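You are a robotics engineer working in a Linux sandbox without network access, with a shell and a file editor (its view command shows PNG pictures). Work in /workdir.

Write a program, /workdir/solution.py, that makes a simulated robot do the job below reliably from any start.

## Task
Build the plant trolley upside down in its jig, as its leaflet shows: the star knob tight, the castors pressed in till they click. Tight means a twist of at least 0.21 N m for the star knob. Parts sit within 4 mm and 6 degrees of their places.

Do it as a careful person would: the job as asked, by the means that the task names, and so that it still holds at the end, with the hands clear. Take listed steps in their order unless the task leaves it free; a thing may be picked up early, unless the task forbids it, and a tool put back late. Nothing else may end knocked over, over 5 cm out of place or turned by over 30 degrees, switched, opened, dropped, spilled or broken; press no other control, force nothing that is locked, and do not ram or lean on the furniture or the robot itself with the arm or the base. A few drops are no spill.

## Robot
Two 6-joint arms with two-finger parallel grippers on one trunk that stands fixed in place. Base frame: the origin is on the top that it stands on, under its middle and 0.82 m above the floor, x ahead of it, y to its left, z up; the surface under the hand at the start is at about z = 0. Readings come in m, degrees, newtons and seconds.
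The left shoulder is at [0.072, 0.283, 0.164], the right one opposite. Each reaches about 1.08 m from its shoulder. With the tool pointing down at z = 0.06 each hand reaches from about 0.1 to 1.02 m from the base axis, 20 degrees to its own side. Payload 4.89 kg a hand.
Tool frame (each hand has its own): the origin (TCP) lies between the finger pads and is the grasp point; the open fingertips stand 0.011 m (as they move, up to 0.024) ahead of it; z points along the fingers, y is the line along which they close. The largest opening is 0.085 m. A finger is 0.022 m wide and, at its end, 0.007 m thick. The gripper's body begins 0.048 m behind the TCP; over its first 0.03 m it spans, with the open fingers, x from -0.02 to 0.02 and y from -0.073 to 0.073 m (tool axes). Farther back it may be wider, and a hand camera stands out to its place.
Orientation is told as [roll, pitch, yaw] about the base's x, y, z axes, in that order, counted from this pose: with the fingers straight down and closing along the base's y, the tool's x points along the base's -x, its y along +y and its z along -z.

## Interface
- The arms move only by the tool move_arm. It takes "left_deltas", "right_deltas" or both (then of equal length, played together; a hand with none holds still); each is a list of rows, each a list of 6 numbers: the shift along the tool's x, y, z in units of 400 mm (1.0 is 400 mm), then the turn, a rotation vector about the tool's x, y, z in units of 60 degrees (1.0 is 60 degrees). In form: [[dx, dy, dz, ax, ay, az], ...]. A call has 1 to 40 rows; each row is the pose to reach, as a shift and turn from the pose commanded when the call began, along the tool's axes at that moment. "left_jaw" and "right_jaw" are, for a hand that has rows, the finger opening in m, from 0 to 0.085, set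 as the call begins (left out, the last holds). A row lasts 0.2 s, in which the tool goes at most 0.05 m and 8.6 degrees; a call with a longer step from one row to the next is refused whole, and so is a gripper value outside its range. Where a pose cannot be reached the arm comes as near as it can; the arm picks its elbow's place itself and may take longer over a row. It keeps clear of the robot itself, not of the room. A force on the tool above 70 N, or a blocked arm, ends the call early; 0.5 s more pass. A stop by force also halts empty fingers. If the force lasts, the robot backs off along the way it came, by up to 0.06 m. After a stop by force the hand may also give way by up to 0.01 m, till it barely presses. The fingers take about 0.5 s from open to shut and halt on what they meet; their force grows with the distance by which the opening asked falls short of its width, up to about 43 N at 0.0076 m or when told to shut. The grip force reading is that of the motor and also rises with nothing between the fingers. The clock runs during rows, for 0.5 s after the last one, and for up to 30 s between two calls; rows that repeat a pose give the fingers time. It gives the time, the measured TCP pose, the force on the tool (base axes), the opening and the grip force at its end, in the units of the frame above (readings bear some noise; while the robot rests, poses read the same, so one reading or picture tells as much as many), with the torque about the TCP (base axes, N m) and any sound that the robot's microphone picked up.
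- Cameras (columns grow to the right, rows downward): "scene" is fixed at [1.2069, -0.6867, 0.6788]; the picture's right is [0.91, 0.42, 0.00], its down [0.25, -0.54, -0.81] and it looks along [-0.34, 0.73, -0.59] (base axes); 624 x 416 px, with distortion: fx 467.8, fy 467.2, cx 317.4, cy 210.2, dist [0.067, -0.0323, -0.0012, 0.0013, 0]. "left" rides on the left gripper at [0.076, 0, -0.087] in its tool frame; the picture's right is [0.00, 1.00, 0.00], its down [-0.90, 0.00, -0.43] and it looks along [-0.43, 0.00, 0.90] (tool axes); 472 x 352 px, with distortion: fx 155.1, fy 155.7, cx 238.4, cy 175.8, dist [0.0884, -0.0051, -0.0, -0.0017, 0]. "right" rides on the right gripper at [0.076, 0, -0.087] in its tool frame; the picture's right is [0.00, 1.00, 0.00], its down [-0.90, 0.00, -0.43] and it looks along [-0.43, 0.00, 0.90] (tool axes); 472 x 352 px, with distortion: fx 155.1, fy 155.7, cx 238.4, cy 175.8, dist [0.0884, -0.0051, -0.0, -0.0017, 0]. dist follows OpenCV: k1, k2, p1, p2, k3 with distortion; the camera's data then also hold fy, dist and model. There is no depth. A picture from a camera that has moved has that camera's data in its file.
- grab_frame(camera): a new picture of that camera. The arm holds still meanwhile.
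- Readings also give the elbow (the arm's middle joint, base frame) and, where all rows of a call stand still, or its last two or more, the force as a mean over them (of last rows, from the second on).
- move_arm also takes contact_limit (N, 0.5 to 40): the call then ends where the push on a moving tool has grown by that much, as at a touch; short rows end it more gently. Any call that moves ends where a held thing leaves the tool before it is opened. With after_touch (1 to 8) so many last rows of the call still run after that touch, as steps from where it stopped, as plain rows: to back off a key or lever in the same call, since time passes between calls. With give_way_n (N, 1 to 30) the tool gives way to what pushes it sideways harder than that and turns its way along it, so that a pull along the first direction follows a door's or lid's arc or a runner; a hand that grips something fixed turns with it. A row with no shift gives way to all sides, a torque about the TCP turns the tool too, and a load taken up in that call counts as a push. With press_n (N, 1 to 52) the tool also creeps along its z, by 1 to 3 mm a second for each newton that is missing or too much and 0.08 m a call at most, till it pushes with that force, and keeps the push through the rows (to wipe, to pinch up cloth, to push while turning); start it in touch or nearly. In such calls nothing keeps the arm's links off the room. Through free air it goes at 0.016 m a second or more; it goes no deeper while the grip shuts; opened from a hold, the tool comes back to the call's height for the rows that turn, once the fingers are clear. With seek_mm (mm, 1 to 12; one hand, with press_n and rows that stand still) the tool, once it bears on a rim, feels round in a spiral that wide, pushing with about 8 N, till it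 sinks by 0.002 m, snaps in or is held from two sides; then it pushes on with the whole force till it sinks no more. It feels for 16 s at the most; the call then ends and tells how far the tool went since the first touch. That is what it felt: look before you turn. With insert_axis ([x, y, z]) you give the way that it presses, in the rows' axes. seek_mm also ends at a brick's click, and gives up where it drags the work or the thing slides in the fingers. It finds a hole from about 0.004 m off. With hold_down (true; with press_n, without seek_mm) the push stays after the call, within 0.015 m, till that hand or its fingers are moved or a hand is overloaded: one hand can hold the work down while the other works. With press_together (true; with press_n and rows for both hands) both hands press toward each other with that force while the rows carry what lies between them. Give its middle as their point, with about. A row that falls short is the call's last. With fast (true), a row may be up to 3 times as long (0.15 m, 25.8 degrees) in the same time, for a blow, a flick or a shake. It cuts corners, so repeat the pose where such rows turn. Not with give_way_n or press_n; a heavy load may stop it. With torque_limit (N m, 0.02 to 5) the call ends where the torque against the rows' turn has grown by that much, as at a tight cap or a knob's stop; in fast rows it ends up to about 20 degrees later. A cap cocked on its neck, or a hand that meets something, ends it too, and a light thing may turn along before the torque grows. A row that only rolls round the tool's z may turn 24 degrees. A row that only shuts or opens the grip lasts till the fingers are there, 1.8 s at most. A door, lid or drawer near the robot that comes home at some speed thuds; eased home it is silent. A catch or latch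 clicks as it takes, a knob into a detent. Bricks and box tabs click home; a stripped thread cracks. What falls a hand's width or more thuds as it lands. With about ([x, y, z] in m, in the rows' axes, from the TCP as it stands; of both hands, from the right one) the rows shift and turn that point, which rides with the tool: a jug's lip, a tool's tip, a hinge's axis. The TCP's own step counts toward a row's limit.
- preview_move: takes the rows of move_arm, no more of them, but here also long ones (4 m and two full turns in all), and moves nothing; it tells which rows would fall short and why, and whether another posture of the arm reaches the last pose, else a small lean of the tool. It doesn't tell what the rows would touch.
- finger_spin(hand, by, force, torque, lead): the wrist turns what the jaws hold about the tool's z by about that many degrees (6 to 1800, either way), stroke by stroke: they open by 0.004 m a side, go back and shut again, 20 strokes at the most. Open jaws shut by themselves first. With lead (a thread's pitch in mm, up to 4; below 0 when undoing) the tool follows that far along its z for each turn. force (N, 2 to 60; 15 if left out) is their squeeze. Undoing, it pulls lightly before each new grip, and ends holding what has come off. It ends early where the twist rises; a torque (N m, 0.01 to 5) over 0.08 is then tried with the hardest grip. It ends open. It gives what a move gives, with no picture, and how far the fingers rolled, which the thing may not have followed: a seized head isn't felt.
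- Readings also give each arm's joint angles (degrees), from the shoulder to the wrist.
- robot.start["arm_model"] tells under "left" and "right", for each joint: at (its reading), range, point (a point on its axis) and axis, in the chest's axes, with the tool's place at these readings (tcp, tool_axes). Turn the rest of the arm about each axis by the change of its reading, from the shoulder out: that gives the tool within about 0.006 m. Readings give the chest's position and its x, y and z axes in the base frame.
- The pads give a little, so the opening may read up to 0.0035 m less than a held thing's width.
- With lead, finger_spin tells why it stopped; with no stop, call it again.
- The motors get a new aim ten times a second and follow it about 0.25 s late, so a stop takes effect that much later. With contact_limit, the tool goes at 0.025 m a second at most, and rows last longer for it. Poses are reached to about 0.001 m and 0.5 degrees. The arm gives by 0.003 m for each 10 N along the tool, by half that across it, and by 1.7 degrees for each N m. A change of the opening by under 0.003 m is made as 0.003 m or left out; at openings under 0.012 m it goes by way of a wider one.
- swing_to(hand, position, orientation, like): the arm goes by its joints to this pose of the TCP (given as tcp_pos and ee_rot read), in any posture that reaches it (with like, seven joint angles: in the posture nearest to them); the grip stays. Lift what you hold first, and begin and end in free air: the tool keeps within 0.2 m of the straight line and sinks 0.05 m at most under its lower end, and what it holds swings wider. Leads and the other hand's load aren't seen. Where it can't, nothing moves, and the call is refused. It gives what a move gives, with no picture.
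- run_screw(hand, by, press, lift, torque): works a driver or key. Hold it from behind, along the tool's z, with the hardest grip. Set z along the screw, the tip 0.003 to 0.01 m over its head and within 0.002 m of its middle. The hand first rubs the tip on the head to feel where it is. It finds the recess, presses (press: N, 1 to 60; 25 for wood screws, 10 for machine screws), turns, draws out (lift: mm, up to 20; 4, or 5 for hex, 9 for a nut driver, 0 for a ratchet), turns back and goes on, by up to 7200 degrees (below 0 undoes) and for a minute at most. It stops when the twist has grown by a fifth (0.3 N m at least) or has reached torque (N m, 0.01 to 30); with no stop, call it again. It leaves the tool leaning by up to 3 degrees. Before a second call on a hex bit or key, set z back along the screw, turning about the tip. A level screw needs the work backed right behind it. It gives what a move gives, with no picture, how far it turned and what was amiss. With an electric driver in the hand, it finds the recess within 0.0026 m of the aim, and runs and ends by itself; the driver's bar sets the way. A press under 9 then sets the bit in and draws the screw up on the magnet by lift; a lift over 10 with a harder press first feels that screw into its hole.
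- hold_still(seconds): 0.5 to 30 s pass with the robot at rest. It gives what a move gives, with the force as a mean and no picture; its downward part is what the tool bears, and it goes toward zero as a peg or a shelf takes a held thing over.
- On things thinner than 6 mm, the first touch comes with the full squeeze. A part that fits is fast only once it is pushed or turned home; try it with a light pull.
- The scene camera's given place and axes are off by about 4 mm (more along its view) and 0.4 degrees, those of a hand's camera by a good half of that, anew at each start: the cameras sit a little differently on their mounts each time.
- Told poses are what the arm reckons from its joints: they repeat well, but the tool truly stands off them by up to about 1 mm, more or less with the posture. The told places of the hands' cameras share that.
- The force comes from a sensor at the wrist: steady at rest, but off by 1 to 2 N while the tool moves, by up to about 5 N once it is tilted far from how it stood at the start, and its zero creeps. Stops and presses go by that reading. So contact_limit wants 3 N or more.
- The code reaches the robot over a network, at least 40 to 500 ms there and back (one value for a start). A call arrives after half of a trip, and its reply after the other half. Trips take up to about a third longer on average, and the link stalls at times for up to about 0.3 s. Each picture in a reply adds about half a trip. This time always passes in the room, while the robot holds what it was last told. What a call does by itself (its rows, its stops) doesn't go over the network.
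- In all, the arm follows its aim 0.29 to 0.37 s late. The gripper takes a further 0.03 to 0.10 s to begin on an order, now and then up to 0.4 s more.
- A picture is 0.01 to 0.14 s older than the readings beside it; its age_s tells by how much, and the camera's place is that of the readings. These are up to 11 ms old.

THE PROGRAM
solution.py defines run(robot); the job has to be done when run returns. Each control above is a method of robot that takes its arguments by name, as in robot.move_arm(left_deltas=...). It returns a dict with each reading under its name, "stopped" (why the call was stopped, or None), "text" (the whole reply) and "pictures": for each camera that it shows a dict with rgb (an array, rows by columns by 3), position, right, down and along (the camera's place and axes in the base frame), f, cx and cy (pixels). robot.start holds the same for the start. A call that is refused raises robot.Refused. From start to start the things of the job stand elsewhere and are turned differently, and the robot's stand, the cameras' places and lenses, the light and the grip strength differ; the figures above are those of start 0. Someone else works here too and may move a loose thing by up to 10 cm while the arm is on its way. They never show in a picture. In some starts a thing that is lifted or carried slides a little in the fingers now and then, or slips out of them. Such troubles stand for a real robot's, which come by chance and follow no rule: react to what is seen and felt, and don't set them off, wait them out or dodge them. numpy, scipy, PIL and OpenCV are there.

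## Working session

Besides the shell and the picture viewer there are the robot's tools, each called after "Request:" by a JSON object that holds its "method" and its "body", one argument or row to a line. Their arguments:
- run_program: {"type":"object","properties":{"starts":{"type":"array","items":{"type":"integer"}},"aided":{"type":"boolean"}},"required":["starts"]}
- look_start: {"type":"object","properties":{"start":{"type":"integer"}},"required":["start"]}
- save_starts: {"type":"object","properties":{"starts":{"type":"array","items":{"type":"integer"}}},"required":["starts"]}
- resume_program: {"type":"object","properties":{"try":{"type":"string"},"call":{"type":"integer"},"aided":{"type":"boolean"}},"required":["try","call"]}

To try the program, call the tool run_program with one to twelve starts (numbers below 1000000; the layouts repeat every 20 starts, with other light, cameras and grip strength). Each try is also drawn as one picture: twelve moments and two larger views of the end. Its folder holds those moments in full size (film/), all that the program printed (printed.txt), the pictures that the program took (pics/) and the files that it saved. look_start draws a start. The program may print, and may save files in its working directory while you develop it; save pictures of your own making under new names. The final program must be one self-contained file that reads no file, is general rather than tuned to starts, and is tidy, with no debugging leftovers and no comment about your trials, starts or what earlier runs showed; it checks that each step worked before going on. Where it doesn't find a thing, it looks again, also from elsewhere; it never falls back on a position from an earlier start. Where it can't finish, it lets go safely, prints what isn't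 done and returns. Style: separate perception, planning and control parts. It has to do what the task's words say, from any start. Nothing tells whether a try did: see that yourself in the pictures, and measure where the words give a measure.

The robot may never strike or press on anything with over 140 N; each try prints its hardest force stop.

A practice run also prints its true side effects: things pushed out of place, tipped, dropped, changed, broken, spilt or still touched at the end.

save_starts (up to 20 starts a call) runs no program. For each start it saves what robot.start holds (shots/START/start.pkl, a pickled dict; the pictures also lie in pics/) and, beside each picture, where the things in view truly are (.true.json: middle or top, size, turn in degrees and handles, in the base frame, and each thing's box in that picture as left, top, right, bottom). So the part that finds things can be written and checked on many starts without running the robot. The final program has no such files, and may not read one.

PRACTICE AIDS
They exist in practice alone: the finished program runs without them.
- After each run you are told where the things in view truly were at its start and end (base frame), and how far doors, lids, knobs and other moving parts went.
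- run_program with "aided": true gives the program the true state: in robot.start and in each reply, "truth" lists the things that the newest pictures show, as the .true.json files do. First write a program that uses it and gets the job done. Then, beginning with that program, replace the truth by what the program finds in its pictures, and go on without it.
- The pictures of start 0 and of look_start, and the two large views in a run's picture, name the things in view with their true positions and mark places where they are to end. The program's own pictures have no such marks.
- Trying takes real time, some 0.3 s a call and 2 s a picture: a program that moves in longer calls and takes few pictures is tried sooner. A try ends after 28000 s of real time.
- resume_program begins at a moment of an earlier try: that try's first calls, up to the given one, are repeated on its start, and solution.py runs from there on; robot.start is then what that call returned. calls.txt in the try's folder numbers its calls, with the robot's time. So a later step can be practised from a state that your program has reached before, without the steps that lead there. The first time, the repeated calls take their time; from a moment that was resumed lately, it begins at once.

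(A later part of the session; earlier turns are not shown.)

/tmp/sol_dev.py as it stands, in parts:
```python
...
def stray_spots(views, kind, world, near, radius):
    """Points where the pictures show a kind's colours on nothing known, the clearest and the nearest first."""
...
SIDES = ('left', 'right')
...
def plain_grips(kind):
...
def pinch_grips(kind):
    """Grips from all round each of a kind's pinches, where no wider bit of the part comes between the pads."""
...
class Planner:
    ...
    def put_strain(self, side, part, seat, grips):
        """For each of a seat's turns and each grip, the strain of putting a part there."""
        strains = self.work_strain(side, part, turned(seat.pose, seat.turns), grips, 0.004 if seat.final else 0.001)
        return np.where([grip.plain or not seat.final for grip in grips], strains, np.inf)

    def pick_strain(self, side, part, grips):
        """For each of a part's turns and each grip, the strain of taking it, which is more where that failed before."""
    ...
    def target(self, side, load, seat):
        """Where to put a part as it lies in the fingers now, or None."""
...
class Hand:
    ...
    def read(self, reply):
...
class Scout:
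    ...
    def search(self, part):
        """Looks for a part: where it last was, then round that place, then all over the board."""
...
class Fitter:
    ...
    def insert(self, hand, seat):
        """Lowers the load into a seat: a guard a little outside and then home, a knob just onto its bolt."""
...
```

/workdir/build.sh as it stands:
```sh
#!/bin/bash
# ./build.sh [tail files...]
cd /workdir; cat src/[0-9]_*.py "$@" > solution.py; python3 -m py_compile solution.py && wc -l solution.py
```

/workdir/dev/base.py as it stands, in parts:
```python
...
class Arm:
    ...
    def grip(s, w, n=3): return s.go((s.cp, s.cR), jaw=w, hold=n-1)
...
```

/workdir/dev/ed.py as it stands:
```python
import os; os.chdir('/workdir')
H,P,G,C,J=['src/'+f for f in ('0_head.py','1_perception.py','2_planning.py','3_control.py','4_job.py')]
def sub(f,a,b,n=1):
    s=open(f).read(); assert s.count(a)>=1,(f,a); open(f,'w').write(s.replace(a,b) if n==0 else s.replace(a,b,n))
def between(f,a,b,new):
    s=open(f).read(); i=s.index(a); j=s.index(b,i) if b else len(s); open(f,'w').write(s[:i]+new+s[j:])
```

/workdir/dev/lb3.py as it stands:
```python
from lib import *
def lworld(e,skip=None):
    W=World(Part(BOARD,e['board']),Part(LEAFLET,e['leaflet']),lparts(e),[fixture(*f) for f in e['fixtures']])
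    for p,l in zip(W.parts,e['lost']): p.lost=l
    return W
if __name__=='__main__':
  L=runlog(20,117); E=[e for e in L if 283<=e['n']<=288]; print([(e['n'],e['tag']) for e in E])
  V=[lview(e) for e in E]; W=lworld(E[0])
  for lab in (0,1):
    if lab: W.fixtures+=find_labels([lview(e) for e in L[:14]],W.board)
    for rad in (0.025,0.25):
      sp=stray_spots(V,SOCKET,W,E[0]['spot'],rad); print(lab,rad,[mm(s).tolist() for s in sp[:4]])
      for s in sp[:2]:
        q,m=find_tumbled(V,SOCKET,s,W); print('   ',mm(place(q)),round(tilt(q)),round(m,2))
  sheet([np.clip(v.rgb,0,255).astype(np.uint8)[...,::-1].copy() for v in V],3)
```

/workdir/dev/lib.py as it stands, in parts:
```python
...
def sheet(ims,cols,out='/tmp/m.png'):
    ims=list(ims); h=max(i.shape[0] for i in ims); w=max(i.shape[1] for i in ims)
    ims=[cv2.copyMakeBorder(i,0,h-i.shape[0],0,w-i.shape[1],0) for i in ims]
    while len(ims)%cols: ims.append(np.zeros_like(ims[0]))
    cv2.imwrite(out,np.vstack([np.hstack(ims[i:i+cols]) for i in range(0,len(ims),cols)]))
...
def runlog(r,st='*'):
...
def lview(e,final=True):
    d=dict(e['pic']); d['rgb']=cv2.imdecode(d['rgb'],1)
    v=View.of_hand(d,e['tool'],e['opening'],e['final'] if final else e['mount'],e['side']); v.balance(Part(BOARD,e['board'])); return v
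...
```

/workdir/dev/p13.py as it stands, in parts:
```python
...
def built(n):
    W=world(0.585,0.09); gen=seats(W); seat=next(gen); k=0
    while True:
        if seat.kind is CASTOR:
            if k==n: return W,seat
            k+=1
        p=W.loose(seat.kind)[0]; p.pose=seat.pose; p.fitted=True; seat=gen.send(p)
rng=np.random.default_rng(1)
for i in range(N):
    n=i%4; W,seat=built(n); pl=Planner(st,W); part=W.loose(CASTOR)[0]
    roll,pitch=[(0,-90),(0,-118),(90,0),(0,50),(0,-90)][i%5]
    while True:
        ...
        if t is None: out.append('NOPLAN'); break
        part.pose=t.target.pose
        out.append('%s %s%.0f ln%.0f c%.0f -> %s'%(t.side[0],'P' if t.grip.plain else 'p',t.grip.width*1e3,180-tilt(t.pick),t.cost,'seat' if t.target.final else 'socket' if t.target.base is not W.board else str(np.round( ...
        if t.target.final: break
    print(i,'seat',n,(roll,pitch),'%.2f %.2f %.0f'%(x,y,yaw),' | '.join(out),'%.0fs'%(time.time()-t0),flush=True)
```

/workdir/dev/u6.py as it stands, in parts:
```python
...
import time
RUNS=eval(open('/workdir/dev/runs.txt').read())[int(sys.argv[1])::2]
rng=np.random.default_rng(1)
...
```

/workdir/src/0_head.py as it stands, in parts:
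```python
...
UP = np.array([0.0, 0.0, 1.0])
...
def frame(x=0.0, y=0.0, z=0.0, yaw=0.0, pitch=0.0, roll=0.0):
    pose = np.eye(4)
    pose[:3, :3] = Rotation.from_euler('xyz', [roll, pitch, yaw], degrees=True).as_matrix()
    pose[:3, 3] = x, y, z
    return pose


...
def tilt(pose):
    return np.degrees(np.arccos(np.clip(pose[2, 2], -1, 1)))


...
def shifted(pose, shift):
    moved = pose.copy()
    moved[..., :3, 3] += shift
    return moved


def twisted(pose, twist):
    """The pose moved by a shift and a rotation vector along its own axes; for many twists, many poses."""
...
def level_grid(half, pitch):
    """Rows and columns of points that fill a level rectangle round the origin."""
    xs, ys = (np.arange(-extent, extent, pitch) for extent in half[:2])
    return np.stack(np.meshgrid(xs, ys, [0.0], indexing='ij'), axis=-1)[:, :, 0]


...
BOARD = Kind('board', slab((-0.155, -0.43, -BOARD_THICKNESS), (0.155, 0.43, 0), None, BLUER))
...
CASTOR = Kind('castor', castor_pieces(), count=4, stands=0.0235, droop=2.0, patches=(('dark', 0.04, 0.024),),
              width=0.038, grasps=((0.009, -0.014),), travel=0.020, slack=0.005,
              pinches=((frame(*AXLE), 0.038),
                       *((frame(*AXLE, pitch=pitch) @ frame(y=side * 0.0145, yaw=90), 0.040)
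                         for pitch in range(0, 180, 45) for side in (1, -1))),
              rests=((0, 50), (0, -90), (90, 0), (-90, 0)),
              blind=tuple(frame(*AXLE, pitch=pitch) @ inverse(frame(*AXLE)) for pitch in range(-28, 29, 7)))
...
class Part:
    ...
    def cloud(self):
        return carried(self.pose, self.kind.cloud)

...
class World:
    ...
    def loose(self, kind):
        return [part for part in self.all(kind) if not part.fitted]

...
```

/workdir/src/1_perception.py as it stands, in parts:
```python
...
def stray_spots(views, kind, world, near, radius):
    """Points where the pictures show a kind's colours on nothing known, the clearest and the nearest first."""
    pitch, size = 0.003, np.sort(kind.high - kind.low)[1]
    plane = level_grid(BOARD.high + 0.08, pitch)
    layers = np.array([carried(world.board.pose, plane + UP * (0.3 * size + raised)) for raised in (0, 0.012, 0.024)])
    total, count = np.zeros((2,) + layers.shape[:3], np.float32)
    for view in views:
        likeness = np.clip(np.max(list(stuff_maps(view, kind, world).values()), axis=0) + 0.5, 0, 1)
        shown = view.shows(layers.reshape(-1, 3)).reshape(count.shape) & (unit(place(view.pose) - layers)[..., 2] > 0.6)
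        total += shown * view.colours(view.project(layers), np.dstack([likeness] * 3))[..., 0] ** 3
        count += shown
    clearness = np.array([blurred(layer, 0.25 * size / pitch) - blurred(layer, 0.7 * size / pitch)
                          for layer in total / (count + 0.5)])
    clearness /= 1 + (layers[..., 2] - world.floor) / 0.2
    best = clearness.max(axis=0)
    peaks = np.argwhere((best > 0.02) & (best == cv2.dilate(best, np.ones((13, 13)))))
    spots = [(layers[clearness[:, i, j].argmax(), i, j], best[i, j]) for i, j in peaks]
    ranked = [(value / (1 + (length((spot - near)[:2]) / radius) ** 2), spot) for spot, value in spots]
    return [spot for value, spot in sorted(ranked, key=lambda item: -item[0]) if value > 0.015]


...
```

```bash
cd /workdir; python3 - <<'EOF'
import glob,re,os
for d in sorted(glob.glob('runs/0*_start*')):
    f=d+'/log.txt'
    if not os.path.exists(f): f=d+'/printed.txt'
    if not os.path.exists(f) or int(d[5:8])<14: continue
    L=open(f).read().split('\n'); tr={}
    if os.path.exists(d+'/trace.txt'):
        for l in open(d+'/trace.txt'): tr[int(l.split()[0])]=l
    inj=-100; out=[]
    for i,l in enumerate(L):
        m=re.match(r'\[(\d+) ',l)
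        if not m: continue
        n=int(m.group(1))
        if 'INJECT' in l: inj=n
        if 'slipped out' in l and n-inj>4:
            t=tr.get(n,''); pos=re.search(r'\} (\[.*?\])',t)
            nxt=next((x for x in L[i:] if 'searched' in x),'')
            out.append('   %d %s at %s %s -> %s'%(n,l.split('the ')[1][:-12],pos and pos.group(1),re.search(r"deltas': (\d+)",t) and re.search(r"deltas': (\d+)",t).group(1),nxt[nxt.find('[('):]))
    print(d,len([1 for l in L if 'SLID' in l]),'slides'); print('\n'.join(out)) if out else None
EOF
```

```text
runs/014_start100 0 slides
   99 end guard at [0.7583, -0.01, 0.0726] 6 -> [([0.926, -0.295, 0.021], 180.0, 0), ([0.93, -0.203, 0.021], 90.0, 0), ([0.82, -0.299, 0.021], -90.0, 0), ([0.772, -0.057, 0.021], -157.0, 0)]
   177 end guard at [0.8836, -0.1208, 0.108] 13 -> [([0.913, -0.16, 0.021], -142.0, 0), ([0.734, 0.09, 0.03], -180.0, 0), ([0.974, 0.091, 0.03], 0.0, 0), ([0.854, 0.209, 0.03], 91.0, 0)]
runs/014_start101 0 slides
runs/014_start102 0 slides
runs/014_start103 0 slides
runs/015_start104 0 slides
runs/016_start105 0 slides
runs/016_start106 0 slides
runs/017_start105 1 slides
runs/017_start106 1 slides
runs/018_start107 1 slides
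runs/018_start108 0 slides
runs/018_start109 1 slides
   185 end guard at [0.7511, -0.0167, 0.0839] 3 -> [([0.753, -0.015, 0.021], -149.0, 0)]
   404 castor at [0.7197, 0.1356, 0.1738] 19 -> [([0.692, 0.117, 0.034], -29.0, 93)]
runs/018_start110 0 slides
runs/019_start111 0 slides
   243 star knob at [0.7523, -0.0479, 0.1207] 7 -> [([0.719, -0.065, 0.028], -47.0, 90)]
   342 end guard at [0.7692, -0.0493, 0.1096] 7 -> [([0.772, -0.063, 0.021], -62.0, 0)]
runs/019_start112 0 slides
   67 cross beam at [0.8057, -0.1259, 0.086] 3 -> [([0.854, -0.126, 0.024], -179.0, 0)]
   582 castor at [0.7947, 0.3729, 0.1752] 20 -> [([0.8, 0.409, 0.036], 8.0, 76)]
runs/019_start113 0 slides
   245 end guard at [0.7691, 0.0187, 0.1299] 3 -> [([0.758, -0.003, 0.021], -119.0, 0)]
runs/019_start114 0 slides
runs/019_start116 1 slides
runs/020_start117 0 slides
   275 socket at [0.9224, 0.1363, 0.111] 5 -> [([0.929, 0.159, 0.025], 65.0, 0)]
runs/020_start118 0 slides
runs/020_start119 0 slides
runs/020_start120 0 slides
runs/021_start121 1 slides
runs/021_start122 0 slides
runs/021_start123 2 slides
   142 end guard at [0.761, 0.0304, 0.0899] 3 -> [([0.757, 0.023, 0.021], -102.0, 0)]
   184 end guard at [0.7584, -0.112, 0.1006] 8 -> [([0.788, -0.172, 0.021], -102.0, 0)]
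runs/021_start124 0 slides
runs/021_start125 1 slides
runs/021_start126 0 slides
runs/022_start127 0 slides
runs/022_start128 0 slides
runs/022_start129 0 slides
runs/022_start130 0 slides
runs/022_start131 0 slides
   177 end guard at [0.7986, -0.1096, 0.0948] 8 -> [([0.813, -0.177, 0.021], -172.0, 0)]
runs/022_start132 0 slides
   170 washer at [0.9597, 0.2195, 0.0721] 3 -> [([0.957, 0.218, 0.02], 85.0, 29)]
runs/023_start133 0 slides
runs/023_start134 1 slides
runs/023_start135 0 slides
runs/023_start136 0 slides
runs/023_start137 0 slides
   197 end guard at [0.8747, -0.082, 0.1138] 13 -> [([0.894, -0.115, 0.021], -135.0, 0)]
   358 castor at [0.7247, 0.2271, 0.1311] 20 -> [([0.759, 0.212, 0.025], -10.0, 51)]
runs/023_start138 0 slides
   67 cross beam at [0.8061, -0.1255, 0.085] 3 -> [([0.853, -0.126, 0.024], -180.0, 0)]
runs/027_start139 0 slides
runs/027_start140 0 slides
   110 star knob at [0.8299, 0.061, 0.1377] 5 -> [([0.797, 0.129, 0.023], 52.0, 0)]
   150 star knob at [0.7925, 0.1394, 0.0915] 9 -> [([0.805, 0.167, 0.023], -125.0, 180)]
runs/027_start141 1 slides
   166 end guard at [0.7496, -0.0274, 0.1095] 7 -> [([0.749, -0.023, 0.021], -84.0, 0)]
   347 castor at [0.8514, 0.2821, 0.1742] 11 -> [([0.803, 0.361, 0.031], 49.0, 90)]
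   395 castor at [0.7696, 0.0831, 0.1297] 17 -> [([0.703, 0.012, 0.024], 1.0, 46)]
   472 castor at [0.8195, 0.1584, 0.175] 14 -> [([0.705, 0.279, 0.034], -75.0, 94)]
runs/027_start143 0 slides
   78 cross beam at [0.8149, -0.0959, 0.0854] 3 -> [([0.863, -0.096, 0.024], 180.0, 0)]
runs/027_start144 1 slides
runs/027_start145 1 slides
   185 end guard at [0.7885, -0.0347, 0.1054] 8 -> [([0.806, -0.107, 0.021], -123.0, 0)]
   337 socket at [0.8639, 0.1117, 0.1235] 11 -> [([0.894, 0.173, 0.025], 66.0, 0)]
runs/027_start146 0 slides
runs/028_start147 0 slides
runs/028_start148 0 slides
runs/028_start149 0 slides
   83 star knob at [0.8261, 0.0701, 0.1355] 5 -> [([0.772, 0.132, 0.026], 116.0, 55)]
runs/028_start150 0 slides
runs/028_start151 1 slides
runs/028_start152 0 slides
```

```bash
cd /workdir/dev; python3 - <<'EOF'
s=open('p13.py').read()
s=s.replace("[(0,-90),(0,-118),(90,0),(0,50),(0,-90)][i%5]","[(90,-79),(0,-118),(-90,-79),(0,-133),(90,-79)][i%5]")
s=s.replace("""        part.pose=t.target.pose
        out.append('%s %s%.0f ln%.0f c%.0f -> %s'%(t.side[0],'P' if t.grip.plain else 'p',t.grip.width*1e3,180-tilt(t.pick),""","""        ln=180-tilt(t.pick); part.pose=t.target.pose
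        out.append('%s %s%.0f ln%.0f c%.0f -> %s'%(t.side[0],'P' if t.grip.plain else 'p',t.grip.width*1e3,ln,""")
s=s.replace("        if t.target.final: break\n    print","""        if t.target.final: break
        if tilt(part.pose)>5:
            l=Part(CASTOR,twisted(part.pose,np.r_[0,0,0,np.radians(noise.normal(size=3)*2.5)])); part.pose=shifted(l.pose,(0.012-l.cloud[:,2].min())*UP)
    print""").replace("rng=np.random.default_rng(1)","rng=np.random.default_rng(1); noise=np.random.default_rng(2)")
open('p13.py','w').write(s)
EOF
(timeout 560 python3 p13.py "((0,50),(90,-79),(-90,-79),(90,0),(-90,0))" 16 > /tmp/a.txt 2>&1 &); sleep 4; timeout 556 python3 p13.py "((0,50),(90,0),(-90,0))" 16 > /tmp/b.txt 2>&1; sleep 20; cat /tmp/a.txt; echo; cat /tmp/b.txt
```

```text
0 seat 0 (90, -79) 0.79 0.19 353 l p40 ln4 c24 -> [90, -79] | l p40 ln3 c21 -> [90, -79] | l P38 ln58 c12 -> seat 33s
1 seat 1 (0, -118) 0.79 0.03 349 NOPLAN 17s
2 seat 2 (-90, -79) 0.73 0.21 165 l p40 ln4 c24 -> [-90, -79] | l P38 ln56 c18 -> socket | l P38 ln0 c0 -> seat 15s
3 seat 3 (0, -133) 0.74 0.27 307 NOPLAN 17s
4 seat 0 (90, -79) 0.77 -0.01 308 l p40 ln4 c21 -> [90, -79] | l P38 ln58 c14 -> seat 16s
5 seat 1 (90, -79) 0.79 -0.05 232 l p40 ln4 c20 -> [90, -79] | l P38 ln59 c14 -> seat 17s
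6 seat 2 (0, -118) 0.97 0.03 174 NOPLAN 17s
7 seat 3 (-90, -79) 0.94 -0.02 297 r p38 ln32 c32 -> [-90, -79] | l P38 ln56 c13 -> seat 15s
8 seat 0 (0, -133) 0.90 0.04 143 l p38 ln17 c41 -> [180, -47] | r p38 ln2 c26 -> [-90, -79] | l P38 ln57 c14 -> seat 37s
9 seat 1 (90, -79) 0.95 0.27 292 l p38 ln32 c18 -> socket | l P38 ln0 c0 -> seat 18s
10 seat 2 (90, -79) 0.90 0.01 135 r p38 ln19 c31 -> [-90, -79] | r P38 ln57 c19 -> socket | l P38 ln0 c0 -> seat 15s
11 seat 3 (0, -118) 0.83 0.28 164 NOPLAN 15s

0 seat 0 (90, -79) 0.79 0.19 353 l p40 ln4 c24 -> [90, -79] | l p40 ln3 c21 -> [97, -78] | l P38 ln56 c13 -> seat 28s
1 seat 1 (0, -118) 0.79 0.03 349 NOPLAN 11s
2 seat 2 (-90, -79) 0.73 0.21 165 l p40 ln4 c24 -> [-90, -79] | l P38 ln56 c18 -> socket | l P38 ln0 c0 -> seat 13s
3 seat 3 (0, -133) 0.74 0.27 307 NOPLAN 10s
4 seat 0 (90, -79) 0.77 -0.01 308 l p40 ln4 c21 -> [90, -79] | l P38 ln58 c14 -> seat 13s
5 seat 1 (90, -79) 0.79 -0.05 232 l p40 ln4 c20 -> [90, -79] | l P38 ln59 c14 -> seat 12s
6 seat 2 (0, -118) 0.97 0.03 174 NOPLAN 11s
7 seat 3 (-90, -79) 0.94 -0.02 297 r p38 ln32 c32 -> [-90, -79] | l P38 ln56 c13 -> seat 12s
8 seat 0 (0, -133) 0.90 0.04 143 NOPLAN 12s
9 seat 1 (90, -79) 0.95 0.27 292 l p38 ln32 c18 -> socket | l P38 ln0 c0 -> seat 13s
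10 seat 2 (90, -79) 0.90 0.01 135 r p38 ln19 c31 -> [90, -79] | r P38 ln60 c18 -> socket | l P38 ln0 c0 -> seat 13s
11 seat 3 (0, -118) 0.83 0.28 164 NOPLAN 9s
12 seat 0 (-90, -79) 0.97 0.15 106 l p40 ln11 c24 -> [-90, -79] | l P38 ln57 c15 -> seat 14s
13 seat 1 (0, -133) 0.94 0.01 264 NOPLAN 12s
14 seat 2 (90, -79) 0.77 0.15 83 l p40 ln4 c24 -> [90, -79] | l P38 ln55 c16 -> socket | l P38 ln0 c0 -> seat 14s
15 seat 3 (90, -79) 0.91 0.17 75 l p38 ln19 c29 -> [90, -79] | l P38 ln61 c16 -> seat 11s
```

View /workdir/runs/028_start148/film.png

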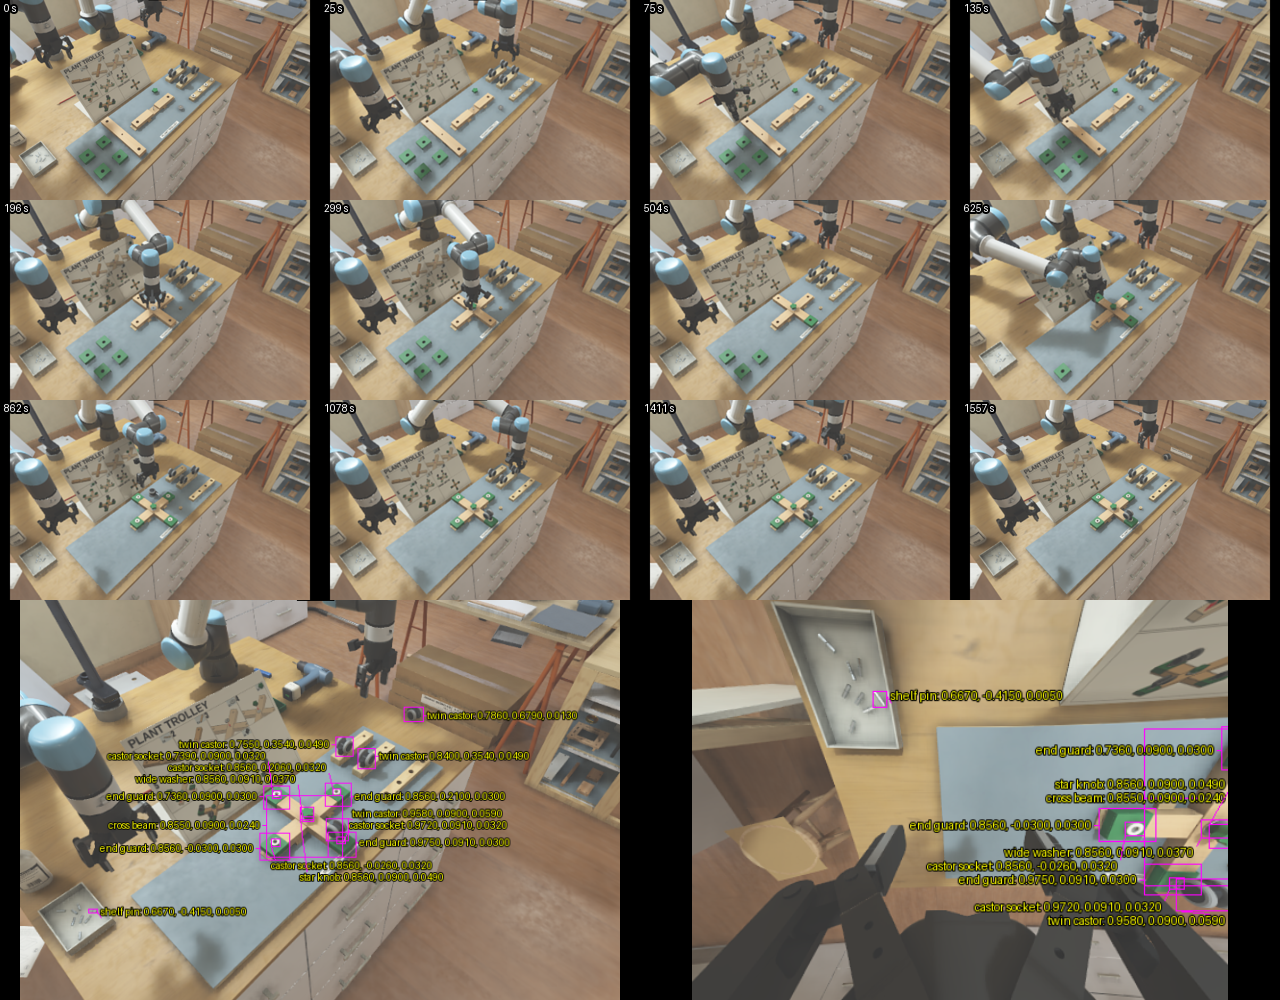

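```bash
cd /workdir/dev; cat > /tmp/dbg.py <<'EOF'
import sys; sys.path.insert(0,'/workdir/dev')
sys.argv=['x',"((0,50),(90,-79),(-90,-79),(90,0),(-90,0))",'0']
exec(open('/workdir/dev/p13.py').read())
W,seat=built(1); pl=Planner(st,W); part=W.loose(CASTOR)[0]
l=Part(CASTOR,frame(0.79,0.19,0,353,-118,0)); part.pose=shifted(l.pose,(0.012-l.cloud[:,2].min())*UP)
grips=plain_grips(CASTOR)+pinch_grips(CASTOR); print(len(grips))
picks=pl.pick_strain('left',part,grips)[0]
ok=np.isfinite(picks); print(ok.sum(),set(g.width for g,o in zip(grips,ok) if o))
for rest in ((0,-90),(90,-79),(-90,-79),(90,-84),(0,50),(90,0)):
    stops=pl.stops(part,[rest],0.09); stops=[s for s in stops if s.base is W.board]
    S_=np.array([[pl.put_strain(side,part,s,grips).min(axis=0) for side in SIDES] for s in stops])
    fin=np.array([pl.put_strain(side,part,seat,grips).min(axis=0) for side in SIDES])
    on=(S_+fin).min(axis=(1,2))
    first=(S_[:,0]+picks).min(axis=1)
    print(rest,len(stops),'puttable',np.isfinite(first).sum(),'onward',np.isfinite(on).sum(),'%.1f'%on.min(),'both %.1f'%(first+on).min())
EOF
python3 /tmp/dbg.py
```

```text
1008
15 {0.038}
(0, -90) 120 puttable 25 onward 5 11.1 both 14.9
(90, -79) 120 puttable 25 onward 2 13.1 both 20.3
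(-90, -79) 120 puttable 24 onward 3 13.1 both 18.8
(90, -84) 120 puttable 24 onward 2 12.0 both 17.0
(0, 50) 120 puttable 0 onward 26 4.1 both inf
(90, 0) 120 puttable 0 onward 0 inf both inf
```

```bash
cd /workdir/dev; python3 - <<'EOF'
from ed import *
sub(H,"rests=((0, 50), (0, -90), (90, 0), (-90, 0)),","rests=((0, 50), (90, -79), (-90, -79), (90, 0), (-90, 0)),")
sub(P,"plane = level_grid(BOARD.high + 0.08, pitch)","plane = level_grid(BOARD.high[:2] + (0.08, 0.2), pitch)")
s=open('dev/runs.txt').read().strip().rstrip(']')+',(28,147),(28,148),(28,149),(28,150),(28,151),(28,152)]'; open('dev/runs.txt','w').write(s)
EOF
cat > /tmp/dbg.py <<'EOF'
import sys; sys.path.insert(0,'/workdir/dev')
from lb3 import *
import warnings; warnings.simplefilter('ignore')
L=[e for e in runlog(28,148) if e['n']>384]
print([(e['n'],e['tag']) for e in L])
G=[]
for e in L:
    if e['tag']!='study':
        if G and e['n']-G[-1][-1]['n']<=5: G[-1].append(e)
        else: G.append([e])
for g in G:
    W=lworld(g[0]); V=[lview(e) for e in g]
    sp=stray_spots(V,CASTOR,W,np.array([0.843,0.42,0.137]),0.25)
    print(g[0]['n'],len(g),[np.round(s,3).tolist() for s in sp[:6]])
sheet([np.clip(v.rgb,0,255).astype(np.uint8)[...,::-1].copy() for v in [lview(e) for e in G[0]+G[1][3:7]]],3)
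EOF
python3 /tmp/dbg.py
```

```text
[(386, 'further_views'), (389, 'further_views'), (392, 'study'), (394, 'study'), (396, 'study'), (399, 'study'), (401, 'study'), (403, 'study'), (406, 'study'), (408, 'study'), (410, 'study'), (413, 'study'), (415, 'study'), (417, 'study'), (420, 'scan'), (422, 'scan'), (425, 'scan'), (427, 'scan'), (429, 'scan'), (432, 'scan'), (434, 'scan'), (436, 'scan'), (439, 'scan'), (441, 'scan'), (444, 'study'), (446, 'study'), (448, 'study'), (451, 'study'), (453, 'study'), (455, 'study'), (458, 'study'), (460, 'study'), (462, 'study'), (465, 'study'), (467, 'study'), (469, 'study'), (472, 'scan'), (474, 'scan'), (477, 'scan'), (479, 'scan'), (481, 'scan'), (484, 'scan'), (486, 'scan'), (488, 'scan'), (491, 'scan'), (493, 'scan'), (496, 'study'), (498, 'study'), (500, 'study'), (503, 'study'), (505, 'study'), (507, 'study'), (510, 'study'), (512, 'study'), (514, 'study'), (517, 'study'), (519, 'study'), (521, 'study')]
386 2 [[0.878, 0.368, 0.025], [0.797, 0.365, 0.025], [0.863, 0.458, 0.025], [0.719, 0.44, 0.025], [0.794, 0.668, 0.025], [0.785, 0.458, 0.025]]
420 10 [[0.878, 0.362, 0.025], [0.794, 0.362, 0.025], [0.722, 0.434, 0.025], [0.866, 0.455, 0.025], [0.797, 0.671, 0.025], [0.785, 0.455, 0.025]]
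472 10 [[0.794, 0.362, 0.025], [0.887, 0.365, 0.025], [0.782, 0.446, 0.025], [0.794, 0.671, 0.025], [0.986, 0.443, 0.025], [0.869, 0.458, 0.025]]
```

View /tmp/m.png

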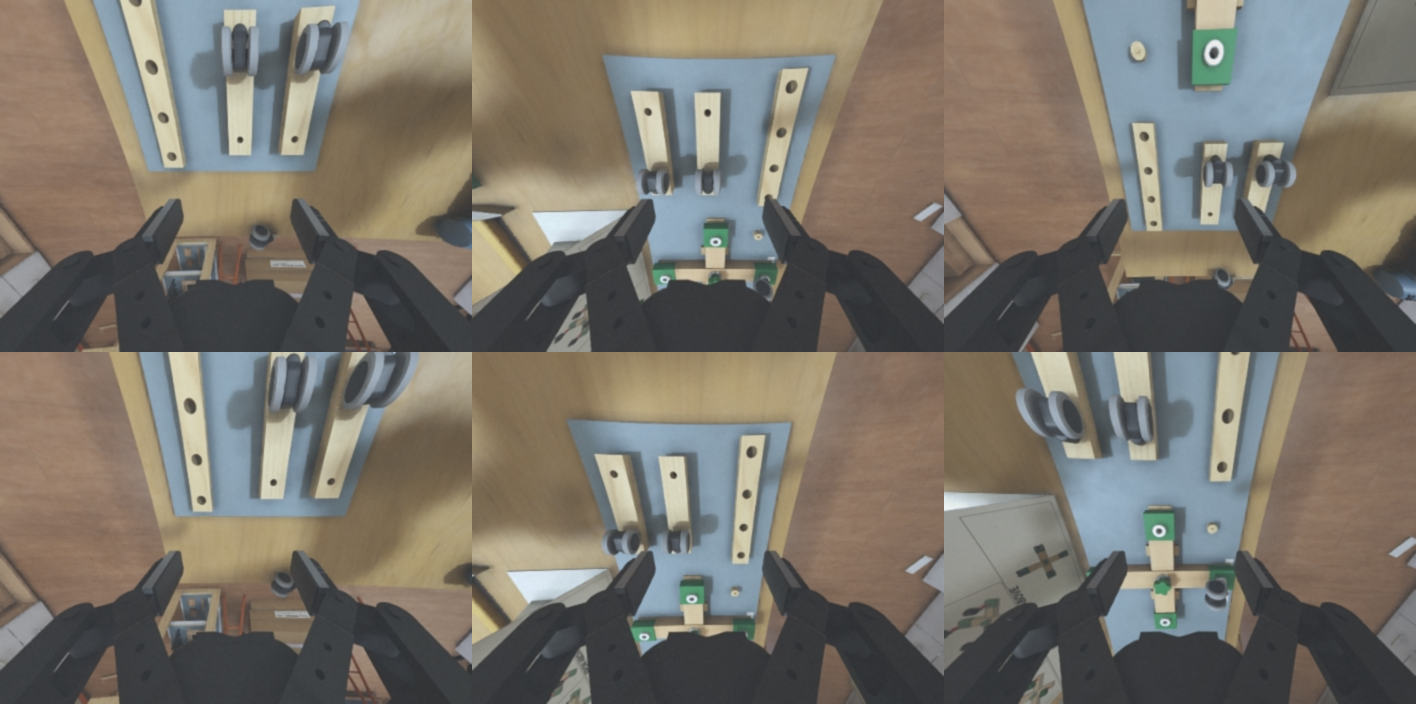

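```bash
cd /workdir; ./build.sh; python3 dev/unused.py; awk 'length>120' solution.py; grep -n -i "truth\|DEV ONLY\|open(\|pickle" solution.py; md5sum solution.py; cp solution.py /workdir/dev/final_v1.py; grep -n "#" solution.py | grep -v "# ====" | cut -c1-150
```

```text
2013 solution.py
once: ['__post_init__']
2d8ff4c598b58a5e5043ec2b23261279  solution.py
21:# Geometry
143:# The kit and the gripper
146:# Colour directions in which a shape stands out from what surrounds it.
208:    turns: tuple = (0,)         # turns about z that leave it the same
210:    stands: float = 0.0         # height of the origin over the board as the kit is laid out
211:    droop: float = 0.0          # how far it leans as it is laid out
212:    patches: tuple = ()         # what gives it away: a stuff, how large a patch of it shows, and at what z
213:    width: float = 0.0          # between the finger pads, which close along its y
214:    grasps: tuple = ()          # where the fingers may end: along x, and their lowest corner's depth under the origin
215:    bite: float = 1.0           # how far over that corner the pads may first meet it
216:    pinches: tuple = ()         # ways to take it lying: a frame between the pads, with y across them, and the width
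217:    rests: tuple = ((0, 0),)    # roll and pitch at which it can be left on the board
218:    tumbles: float = 170.0      # how far it tips over when it falls
219:    blind: tuple = ()           # moves that hardly change how it looks
220:    travel: float = 0.0         # from first meeting its seat to sitting in it
221:    slack: float = 0.0025       # how far over its seat it may be let go
245:BOLT_HEIGHT = 0.011             # over the beams' top
246:HOLE_PITCH = 0.115              # from the bolt to each castor hole
248:AXLE = (0.015, 0.0, 0.0263)     # of a castor's wheels
250:JIG_BLOCKS = ((0, 0, 0.153, 0.019), (-0.059, 0, 0.012, 0.032), (0.059, 0, 0.012, 0.032))   # middles and half sizes
341:# What a kind is laid out on: half its width, how far it goes on past the last part, and its top from the parts' origin.
370:    lost: bool = False          # its pose is only where it was last known to be
371:    astray: bool = False        # it has left its place in the kit
372:    fast: bool = False          # it has clicked in or been screwed tight
373:    seat: 'Seat' = None         # that it was fitted into
374:    failed: list = field(default_factory=list)      # tool poses at which it could not be taken
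425:    match: float = 0.0          # how well a picture bore that pose out when it was taken
426:    doubts: int = 0             # from 2 on it is not fitted from this hold, from 4 on it is put down anywhere
480:# Perception
483:FAINTEST_EDGE = 5.0             # grey levels a pixel
485:BLEED = 0.4                     # pixels by which a light patch may look wider than it is
1103:# Planning
1109:FINGER_PLAY = 0.014             # how much wider than a part the fingers open
1110:LINK_HEIGHT = 0.06              # that the arm keeps over the table
1111:MOVE_COST = 4.0                 # of setting a part down on its way, in units of strain
1112:EASY_COST = 25.0                # under which a plan is taken without seeking a longer one
1471:# Control
1474:MOST_ROWS = 20                  # in one call
1659:# The job
1662:ROUNDS = 24                     # moves and mishaps that one part may take
1665:FROM_ABOVE = (-0.04, 0.0, -0.18)        # the tool's offsets from a point that its camera is to show
1876:        elif kind is SOCKET:        # it has drawn its guard into line with the beam's hole
2009:    except Exception as trouble:        # whatever it is, the hands still have to let go and withdraw
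```

Request:
{"method": "run_program", "body": {
  "starts": [2000,2001,2002,2003,2004,2005]
}}

```text
start 2000: the program ran to its end; ended at 1429 s after 530 calls; force stops 0; side effects: none; picture: runs/029_start2000/film.png
truly, at the start (base frame, m): cross beam middle [0.855, -0.125, 0.024], turned 180.0 degrees; wide washer middle [0.95, 0.2, 0.026], turned 90.0 degrees; end guard middle [0.926, -0.295, 0.021], turned 180.0 degrees; castor socket middle [0.955, 0.305, 0.027], turned 90.0 degrees; end guard middle [0.93, -0.204, 0.021], turned 90.0 degrees; castor socket middle [0.955, 0.365, 0.027], turned 90.0 degrees; end guard middle [0.82, -0.299, 0.021], turned -90.0 degrees; castor socket middle [0.955, 0.425, 0.027], turned 90.0 degrees; end guard middle [0.816, -0.207, 0.021], turned 180.0 degrees; castor socket middle [0.955, 0.485, 0.027], turned 90.0 degrees; star knob middle [0.76, 0.2, 0.023], turned 90.0 degrees; twin castor middle [0.755, 0.354, 0.049], turned 90.0 degrees; twin castor middle [0.755, 0.469, 0.049], turned 90.0 degrees; twin castor middle [0.84, 0.354, 0.049], turned 90.0 degrees; twin castor middle [0.84, 0.469, 0.049], turned 90.0 degrees; trolley leaflet middle [0.586, 0.082, 0.133], turned 90.0 degrees
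truly, at the end (base frame, m): cross beam middle [0.854, 0.089, 0.024], turned 180.0 degrees; wide washer middle [0.854, 0.089, 0.037], turned 67.0 degrees; end guard middle [0.854, -0.031, 0.03], turned -91.0 degrees; castor socket middle [0.971, 0.088, 0.032], turned 59.0 degrees; end guard middle [0.735, 0.09, 0.03], turned 180.0 degrees; castor socket middle [0.854, -0.027, 0.032], turned 71.0 degrees; end guard middle [0.855, 0.21, 0.03], turned 90.0 degrees; castor socket middle [0.855, 0.206, 0.032], turned 61.0 degrees; end guard middle [0.974, 0.088, 0.03], turned 0.0 degrees; castor socket middle [0.738, 0.09, 0.032], turned -108.0 degrees; star knob middle [0.854, 0.089, 0.049], turned 46.0 degrees; twin castor middle [0.854, -0.013, 0.059], turned 90.0 degrees; twin castor middle [0.957, 0.089, 0.059], turned 180.0 degrees; twin castor middle [0.725, 0.09, 0.059], turned -180.0 degrees; twin castor middle [0.855, 0.219, 0.059], turned 90.0 degrees; shelf pin middle [0.667, -0.415, 0.005], turned 31.0 degrees
truly, parts that move: island left top drawer slides from 0 (shut) to 351 (open) mm: 0 at the start, 0 to 0 on the way, 0 at the end; island right top drawer slides from 0 (shut) to 351 (open) mm: 0 at the start, 0 to 0 on the way, 0 at the end
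Trying again: the end guard did not go in.
Trying again: the end guard slid in the fingers.
Trying again: the end guard has left its seat.
Trying again: the socket slipped out.
Trying again: the end guard has left its seat.
The trolley is built.

start 2001: the program ran to its end; ended at 894 s after 387 calls; force stops 0; side effects: none; picture: runs/029_start2001/film.png
truly, at the start (base frame, m): cross beam middle [0.855, -0.125, 0.024], turned 180.0 degrees; wide washer middle [0.95, 0.2, 0.026], turned 90.0 degrees; end guard middle [0.926, -0.295, 0.021], turned 180.0 degrees; castor socket middle [0.955, 0.305, 0.027], turned 90.0 degrees; end guard middle [0.93, -0.204, 0.021], turned 90.0 degrees; castor socket middle [0.955, 0.365, 0.027], turned 90.0 degrees; end guard middle [0.82, -0.299, 0.021], turned -90.0 degrees; castor socket middle [0.955, 0.425, 0.027], turned 90.0 degrees; end guard middle [0.816, -0.207, 0.021], turned 180.0 degrees; castor socket middle [0.955, 0.485, 0.027], turned 90.0 degrees; star knob middle [0.76, 0.2, 0.023], turned 90.0 degrees; twin castor middle [0.755, 0.354, 0.049], turned 90.0 degrees; twin castor middle [0.755, 0.469, 0.049], turned 90.0 degrees; twin castor middle [0.84, 0.354, 0.049], turned 90.0 degrees; twin castor middle [0.84, 0.469, 0.049], turned 90.0 degrees; pencil middle [0.425, -0.14, 0.004], turned -95.0 degrees
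truly, at the end (base frame, m): cross beam middle [0.856, 0.089, 0.024], turned 180.0 degrees; wide washer middle [0.856, 0.089, 0.037], turned 68.0 degrees; end guard middle [0.856, -0.032, 0.03], turned -90.0 degrees; castor socket middle [0.857, -0.027, 0.032], turned 72.0 degrees; end guard middle [0.737, 0.09, 0.03], turned 180.0 degrees; castor socket middle [0.856, 0.205, 0.032], turned 72.0 degrees; end guard middle [0.857, 0.208, 0.03], turned 90.0 degrees; castor socket middle [0.972, 0.089, 0.032], turned 78.0 degrees; end guard middle [0.976, 0.089, 0.03], turned 1.0 degrees; castor socket middle [0.74, 0.089, 0.032], turned 55.0 degrees; star knob middle [0.856, 0.089, 0.049], turned 89.0 degrees; twin castor middle [0.727, 0.089, 0.059], turned -179.0 degrees; twin castor middle [0.959, 0.089, 0.059], turned -179.0 degrees; twin castor middle [0.856, -0.014, 0.059], turned 91.0 degrees; twin castor middle [0.856, 0.218, 0.059], turned 91.0 degrees; shelf pin middle [0.667, -0.415, 0.005], turned 31.0 degrees
truly, parts that move: island left top drawer slides from 0 (shut) to 351 (open) mm: 0 at the start, 0 to 0 on the way, 0 at the end; island right top drawer slides from 0 (shut) to 351 (open) mm: 0 at the start, 0 to 0 on the way, 0 at the end
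The trolley is built.

start 2002: the program ran to its end; ended at 853 s after 381 calls; force stops 0; side effects: none; picture: runs/029_start2002/film.png
truly, at the start (base frame, m): cross beam middle [0.855, -0.125, 0.024], turned -180.0 degrees; wide washer middle [0.95, 0.2, 0.026], turned 90.0 degrees; end guard middle [0.926, -0.295, 0.021], turned 180.0 degrees; castor socket middle [0.955, 0.305, 0.027], turned 90.0 degrees; end guard middle [0.93, -0.203, 0.021], turned 90.0 degrees; castor socket middle [0.955, 0.365, 0.027], turned 90.0 degrees; end guard middle [0.82, -0.299, 0.021], turned -90.0 degrees; castor socket middle [0.955, 0.425, 0.027], turned 90.0 degrees; end guard middle [0.816, -0.207, 0.021], turned 180.0 degrees; castor socket middle [0.955, 0.485, 0.027], turned 90.0 degrees; star knob middle [0.76, 0.2, 0.023], turned 90.0 degrees; twin castor middle [0.755, 0.354, 0.049], turned 90.0 degrees; twin castor middle [0.755, 0.469, 0.049], turned 90.0 degrees; twin castor middle [0.84, 0.354, 0.049], turned 90.0 degrees; twin castor middle [0.84, 0.469, 0.049], turned 90.0 degrees; trolley leaflet middle [0.581, 0.072, 0.133], turned 89.0 degrees
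truly, at the end (base frame, m): cross beam middle [0.855, 0.091, 0.024], turned 180.0 degrees; wide washer middle [0.855, 0.091, 0.037], turned 70.0 degrees; end guard middle [0.855, -0.029, 0.03], turned -90.0 degrees; castor socket middle [0.855, -0.026, 0.032], turned 75.0 degrees; end guard middle [0.735, 0.091, 0.03], turned -180.0 degrees; castor socket middle [0.971, 0.091, 0.032], turned 73.0 degrees; end guard middle [0.855, 0.21, 0.03], turned 90.0 degrees; castor socket middle [0.855, 0.206, 0.032], turned 74.0 degrees; end guard middle [0.975, 0.091, 0.03], turned 0.0 degrees; castor socket middle [0.739, 0.091, 0.032], turned 59.0 degrees; star knob middle [0.855, 0.09, 0.049], turned 66.0 degrees; twin castor middle [0.855, -0.012, 0.059], turned 91.0 degrees; twin castor middle [0.958, 0.09, 0.059], turned -179.0 degrees; twin castor middle [0.726, 0.091, 0.059], turned 180.0 degrees; twin castor middle [0.855, 0.22, 0.059], turned 90.0 degrees; shelf pin middle [0.667, -0.415, 0.005], turned 31.0 degrees
truly, parts that move: island left top drawer slides from 0 (shut) to 351 (open) mm: 0 at the start, 0 to 0 on the way, 0 at the end; island right top drawer slides from 0 (shut) to 351 (open) mm: 0 at the start, 0 to 0 on the way, 0 at the end
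The trolley is built.

start 2003: the program ran to its end; ended at 947 s after 425 calls; force stops 0; side effects: none; picture: runs/029_start2003/film.png
truly, at the start (base frame, m): cross beam middle [0.855, -0.125, 0.024], turned -180.0 degrees; wide washer middle [0.95, 0.2, 0.026], turned 90.0 degrees; end guard middle [0.926, -0.295, 0.021], turned 180.0 degrees; castor socket middle [0.955, 0.305, 0.027], turned 90.0 degrees; end guard middle [0.93, -0.203, 0.021], turned 90.0 degrees; castor socket middle [0.955, 0.365, 0.027], turned 90.0 degrees; end guard middle [0.82, -0.299, 0.021], turned -90.0 degrees; castor socket middle [0.955, 0.425, 0.027], turned 90.0 degrees; end guard middle [0.816, -0.207, 0.021], turned 180.0 degrees; castor socket middle [0.955, 0.485, 0.027], turned 90.0 degrees; star knob middle [0.76, 0.2, 0.023], turned 90.0 degrees; twin castor middle [0.755, 0.354, 0.049], turned 90.0 degrees; twin castor middle [0.755, 0.469, 0.049], turned 90.0 degrees; twin castor middle [0.84, 0.354, 0.049], turned 90.0 degrees; twin castor middle [0.84, 0.469, 0.049], turned 90.0 degrees; wooden dowel middle [0.416, 0.385, 0.007], turned -91.0 degrees
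truly, at the end (base frame, m): cross beam middle [0.855, 0.089, 0.024], turned -180.0 degrees; wide washer middle [0.856, 0.09, 0.037], turned 76.0 degrees; end guard middle [0.856, -0.031, 0.03], turned -90.0 degrees; castor socket middle [0.972, 0.09, 0.032], turned 61.0 degrees; end guard middle [0.736, 0.089, 0.03], turned 180.0 degrees; castor socket middle [0.856, -0.027, 0.032], turned 75.0 degrees; end guard middle [0.856, 0.209, 0.03], turned 90.0 degrees; castor socket middle [0.856, 0.205, 0.032], turned 72.0 degrees; end guard middle [0.975, 0.09, 0.03], turned 0.0 degrees; castor socket middle [0.74, 0.089, 0.032], turned 54.0 degrees; star knob middle [0.856, 0.089, 0.049], turned 63.0 degrees; twin castor middle [0.856, -0.013, 0.059], turned 90.0 degrees; twin castor middle [0.958, 0.09, 0.059], turned -179.0 degrees; twin castor middle [0.726, 0.089, 0.059], turned -179.0 degrees; twin castor middle [0.856, 0.219, 0.059], turned 90.0 degrees; shelf pin middle [0.667, -0.415, 0.005], turned 31.0 degrees
truly, parts that move: island left top drawer slides from 0 (shut) to 351 (open) mm: 0 at the start, 0 to 0 on the way, 0 at the end; island right top drawer slides from 0 (shut) to 351 (open) mm: 0 at the start, 0 to 0 on the way, 0 at the end
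Trying again: the end guard has left its seat.
The trolley is built.

start 2004: the program ran to its end; ended at 1179 s after 458 calls; force stops 0; side effects: none; picture: runs/029_start2004/film.png
truly, at the start (base frame, m): cross beam middle [0.855, -0.125, 0.024], turned 180.0 degrees; wide washer middle [0.95, 0.2, 0.026], turned 90.0 degrees; end guard middle [0.926, -0.295, 0.021], turned 180.0 degrees; castor socket middle [0.955, 0.305, 0.027], turned 90.0 degrees; end guard middle [0.93, -0.204, 0.021], turned 90.0 degrees; castor socket middle [0.955, 0.365, 0.027], turned 90.0 degrees; end guard middle [0.82, -0.299, 0.021], turned -90.0 degrees; castor socket middle [0.955, 0.425, 0.027], turned 90.0 degrees; end guard middle [0.816, -0.207, 0.021], turned 180.0 degrees; castor socket middle [0.955, 0.485, 0.027], turned 90.0 degrees; star knob middle [0.76, 0.2, 0.023], turned 90.0 degrees; twin castor middle [0.755, 0.354, 0.049], turned 90.0 degrees; twin castor middle [0.755, 0.469, 0.049], turned 90.0 degrees; twin castor middle [0.84, 0.354, 0.049], turned 90.0 degrees; twin castor middle [0.84, 0.469, 0.049], turned 90.0 degrees; glue bottle middle [0.5, -0.465, 0.088], turned -100.0 degrees
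truly, at the end (base frame, m): cross beam middle [0.854, 0.089, 0.024], turned -180.0 degrees; wide washer middle [0.854, 0.089, 0.037], turned 74.0 degrees; end guard middle [0.854, -0.031, 0.03], turned -90.0 degrees; castor socket middle [0.97, 0.089, 0.032], turned 75.0 degrees; end guard middle [0.734, 0.088, 0.03], turned -180.0 degrees; castor socket middle [0.854, -0.027, 0.032], turned 73.0 degrees; end guard middle [0.854, 0.209, 0.03], turned 90.0 degrees; castor socket middle [0.854, 0.205, 0.032], turned 75.0 degrees; end guard middle [0.974, 0.089, 0.03], turned 0.0 degrees; castor socket middle [0.738, 0.088, 0.032], turned 54.0 degrees; star knob middle [0.854, 0.089, 0.049], turned 66.0 degrees; twin castor middle [0.725, 0.088, 0.059], turned -180.0 degrees; twin castor middle [0.957, 0.089, 0.059], turned -180.0 degrees; twin castor middle [0.854, -0.014, 0.059], turned 91.0 degrees; twin castor middle [0.854, 0.218, 0.059], turned 90.0 degrees; shelf pin middle [0.667, -0.415, 0.005], turned 31.0 degrees
truly, parts that move: island left top drawer slides from 0 (shut) to 351 (open) mm: 0 at the start, 0 to 0 on the way, 0 at the end; island right top drawer slides from 0 (shut) to 351 (open) mm: 0 at the start, 0 to 0 on the way, 0 at the end
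Trying again: the castor slipped out.
The trolley is built.

start 2005: the program ran to its end; ended at 940 s after 393 calls; force stops 0; side effects: none; picture: runs/029_start2005/film.png
truly, at the start (base frame, m): cross beam middle [0.855, -0.125, 0.024], turned 180.0 degrees; wide washer middle [0.95, 0.2, 0.026], turned 90.0 degrees; end guard middle [0.926, -0.295, 0.021], turned 180.0 degrees; castor socket middle [0.955, 0.305, 0.027], turned 90.0 degrees; end guard middle [0.93, -0.204, 0.021], turned 90.0 degrees; castor socket middle [0.955, 0.365, 0.027], turned 90.0 degrees; end guard middle [0.82, -0.299, 0.021], turned -90.0 degrees; castor socket middle [0.955, 0.425, 0.027], turned 90.0 degrees; end guard middle [0.816, -0.207, 0.021], turned 180.0 degrees; castor socket middle [0.955, 0.485, 0.027], turned 90.0 degrees; star knob middle [0.76, 0.2, 0.023], turned 90.0 degrees; twin castor middle [0.755, 0.354, 0.049], turned 90.0 degrees; twin castor middle [0.755, 0.469, 0.049], turned 90.0 degrees; twin castor middle [0.84, 0.354, 0.049], turned 90.0 degrees; twin castor middle [0.84, 0.469, 0.049], turned 90.0 degrees; trolley leaflet middle [0.589, 0.129, 0.133], turned 88.0 degrees
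truly, at the end (base frame, m): cross beam middle [0.854, 0.09, 0.024], turned 180.0 degrees; wide washer middle [0.854, 0.09, 0.037], turned 87.0 degrees; end guard middle [0.854, -0.031, 0.03], turned -90.0 degrees; castor socket middle [0.854, -0.027, 0.032], turned 72.0 degrees; end guard middle [0.735, 0.09, 0.03], turned 180.0 degrees; castor socket middle [0.856, 0.206, 0.032], turned 84.0 degrees; end guard middle [0.855, 0.21, 0.03], turned 90.0 degrees; castor socket middle [0.97, 0.09, 0.032], turned 80.0 degrees; end guard middle [0.974, 0.09, 0.03], turned 0.0 degrees; castor socket middle [0.739, 0.09, 0.032], turned 54.0 degrees; star knob middle [0.855, 0.09, 0.049], turned 64.0 degrees; twin castor middle [0.854, -0.013, 0.059], turned 90.0 degrees; twin castor middle [0.855, 0.219, 0.059], turned 90.0 degrees; twin castor middle [0.725, 0.09, 0.059], turned -179.0 degrees; twin castor middle [0.957, 0.09, 0.059], turned -179.0 degrees; shelf pin middle [0.667, -0.415, 0.005], turned 31.0 degrees
truly, parts that move: island left top drawer slides from 0 (shut) to 351 (open) mm: 0 at the start, 0 to 0 on the way, 0 at the end; island right top drawer slides from 0 (shut) to 351 (open) mm: 0 at the start, 0 to 0 on the way, 0 at the end
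Trying again: the fingers missed the end guard.
The trolley is built.
```

```bash
cd /workdir; md5sum solution.py dev/final_v1.py; ls runs | tail -8; ls runs/029_start2000; head -5 runs/029_start2000/calls.txt | cut -c1-250; grep -c . runs/029_start2000/calls.txt; grep -n "finger_spin" runs/029_start2000/calls.txt | cut -c1-250
```

```text
2d8ff4c598b58a5e5043ec2b23261279  solution.py
2d8ff4c598b58a5e5043ec2b23261279  dev/final_v1.py
028_start151
028_start152
029_start2000
029_start2001
029_start2002
029_start2003
029_start2004
029_start2005
calls.txt
film
film.png
pics
printed.txt
solution.py
1 2.8 s move_arm
2 6.4 s move_arm
3 6.8 s grab_frame
4 10.7 s move_arm
5 14.2 s move_arm
530
88:88 316.3 s finger_spin
90:90 384.4 s finger_spin
92:92 422.7 s finger_spin
```

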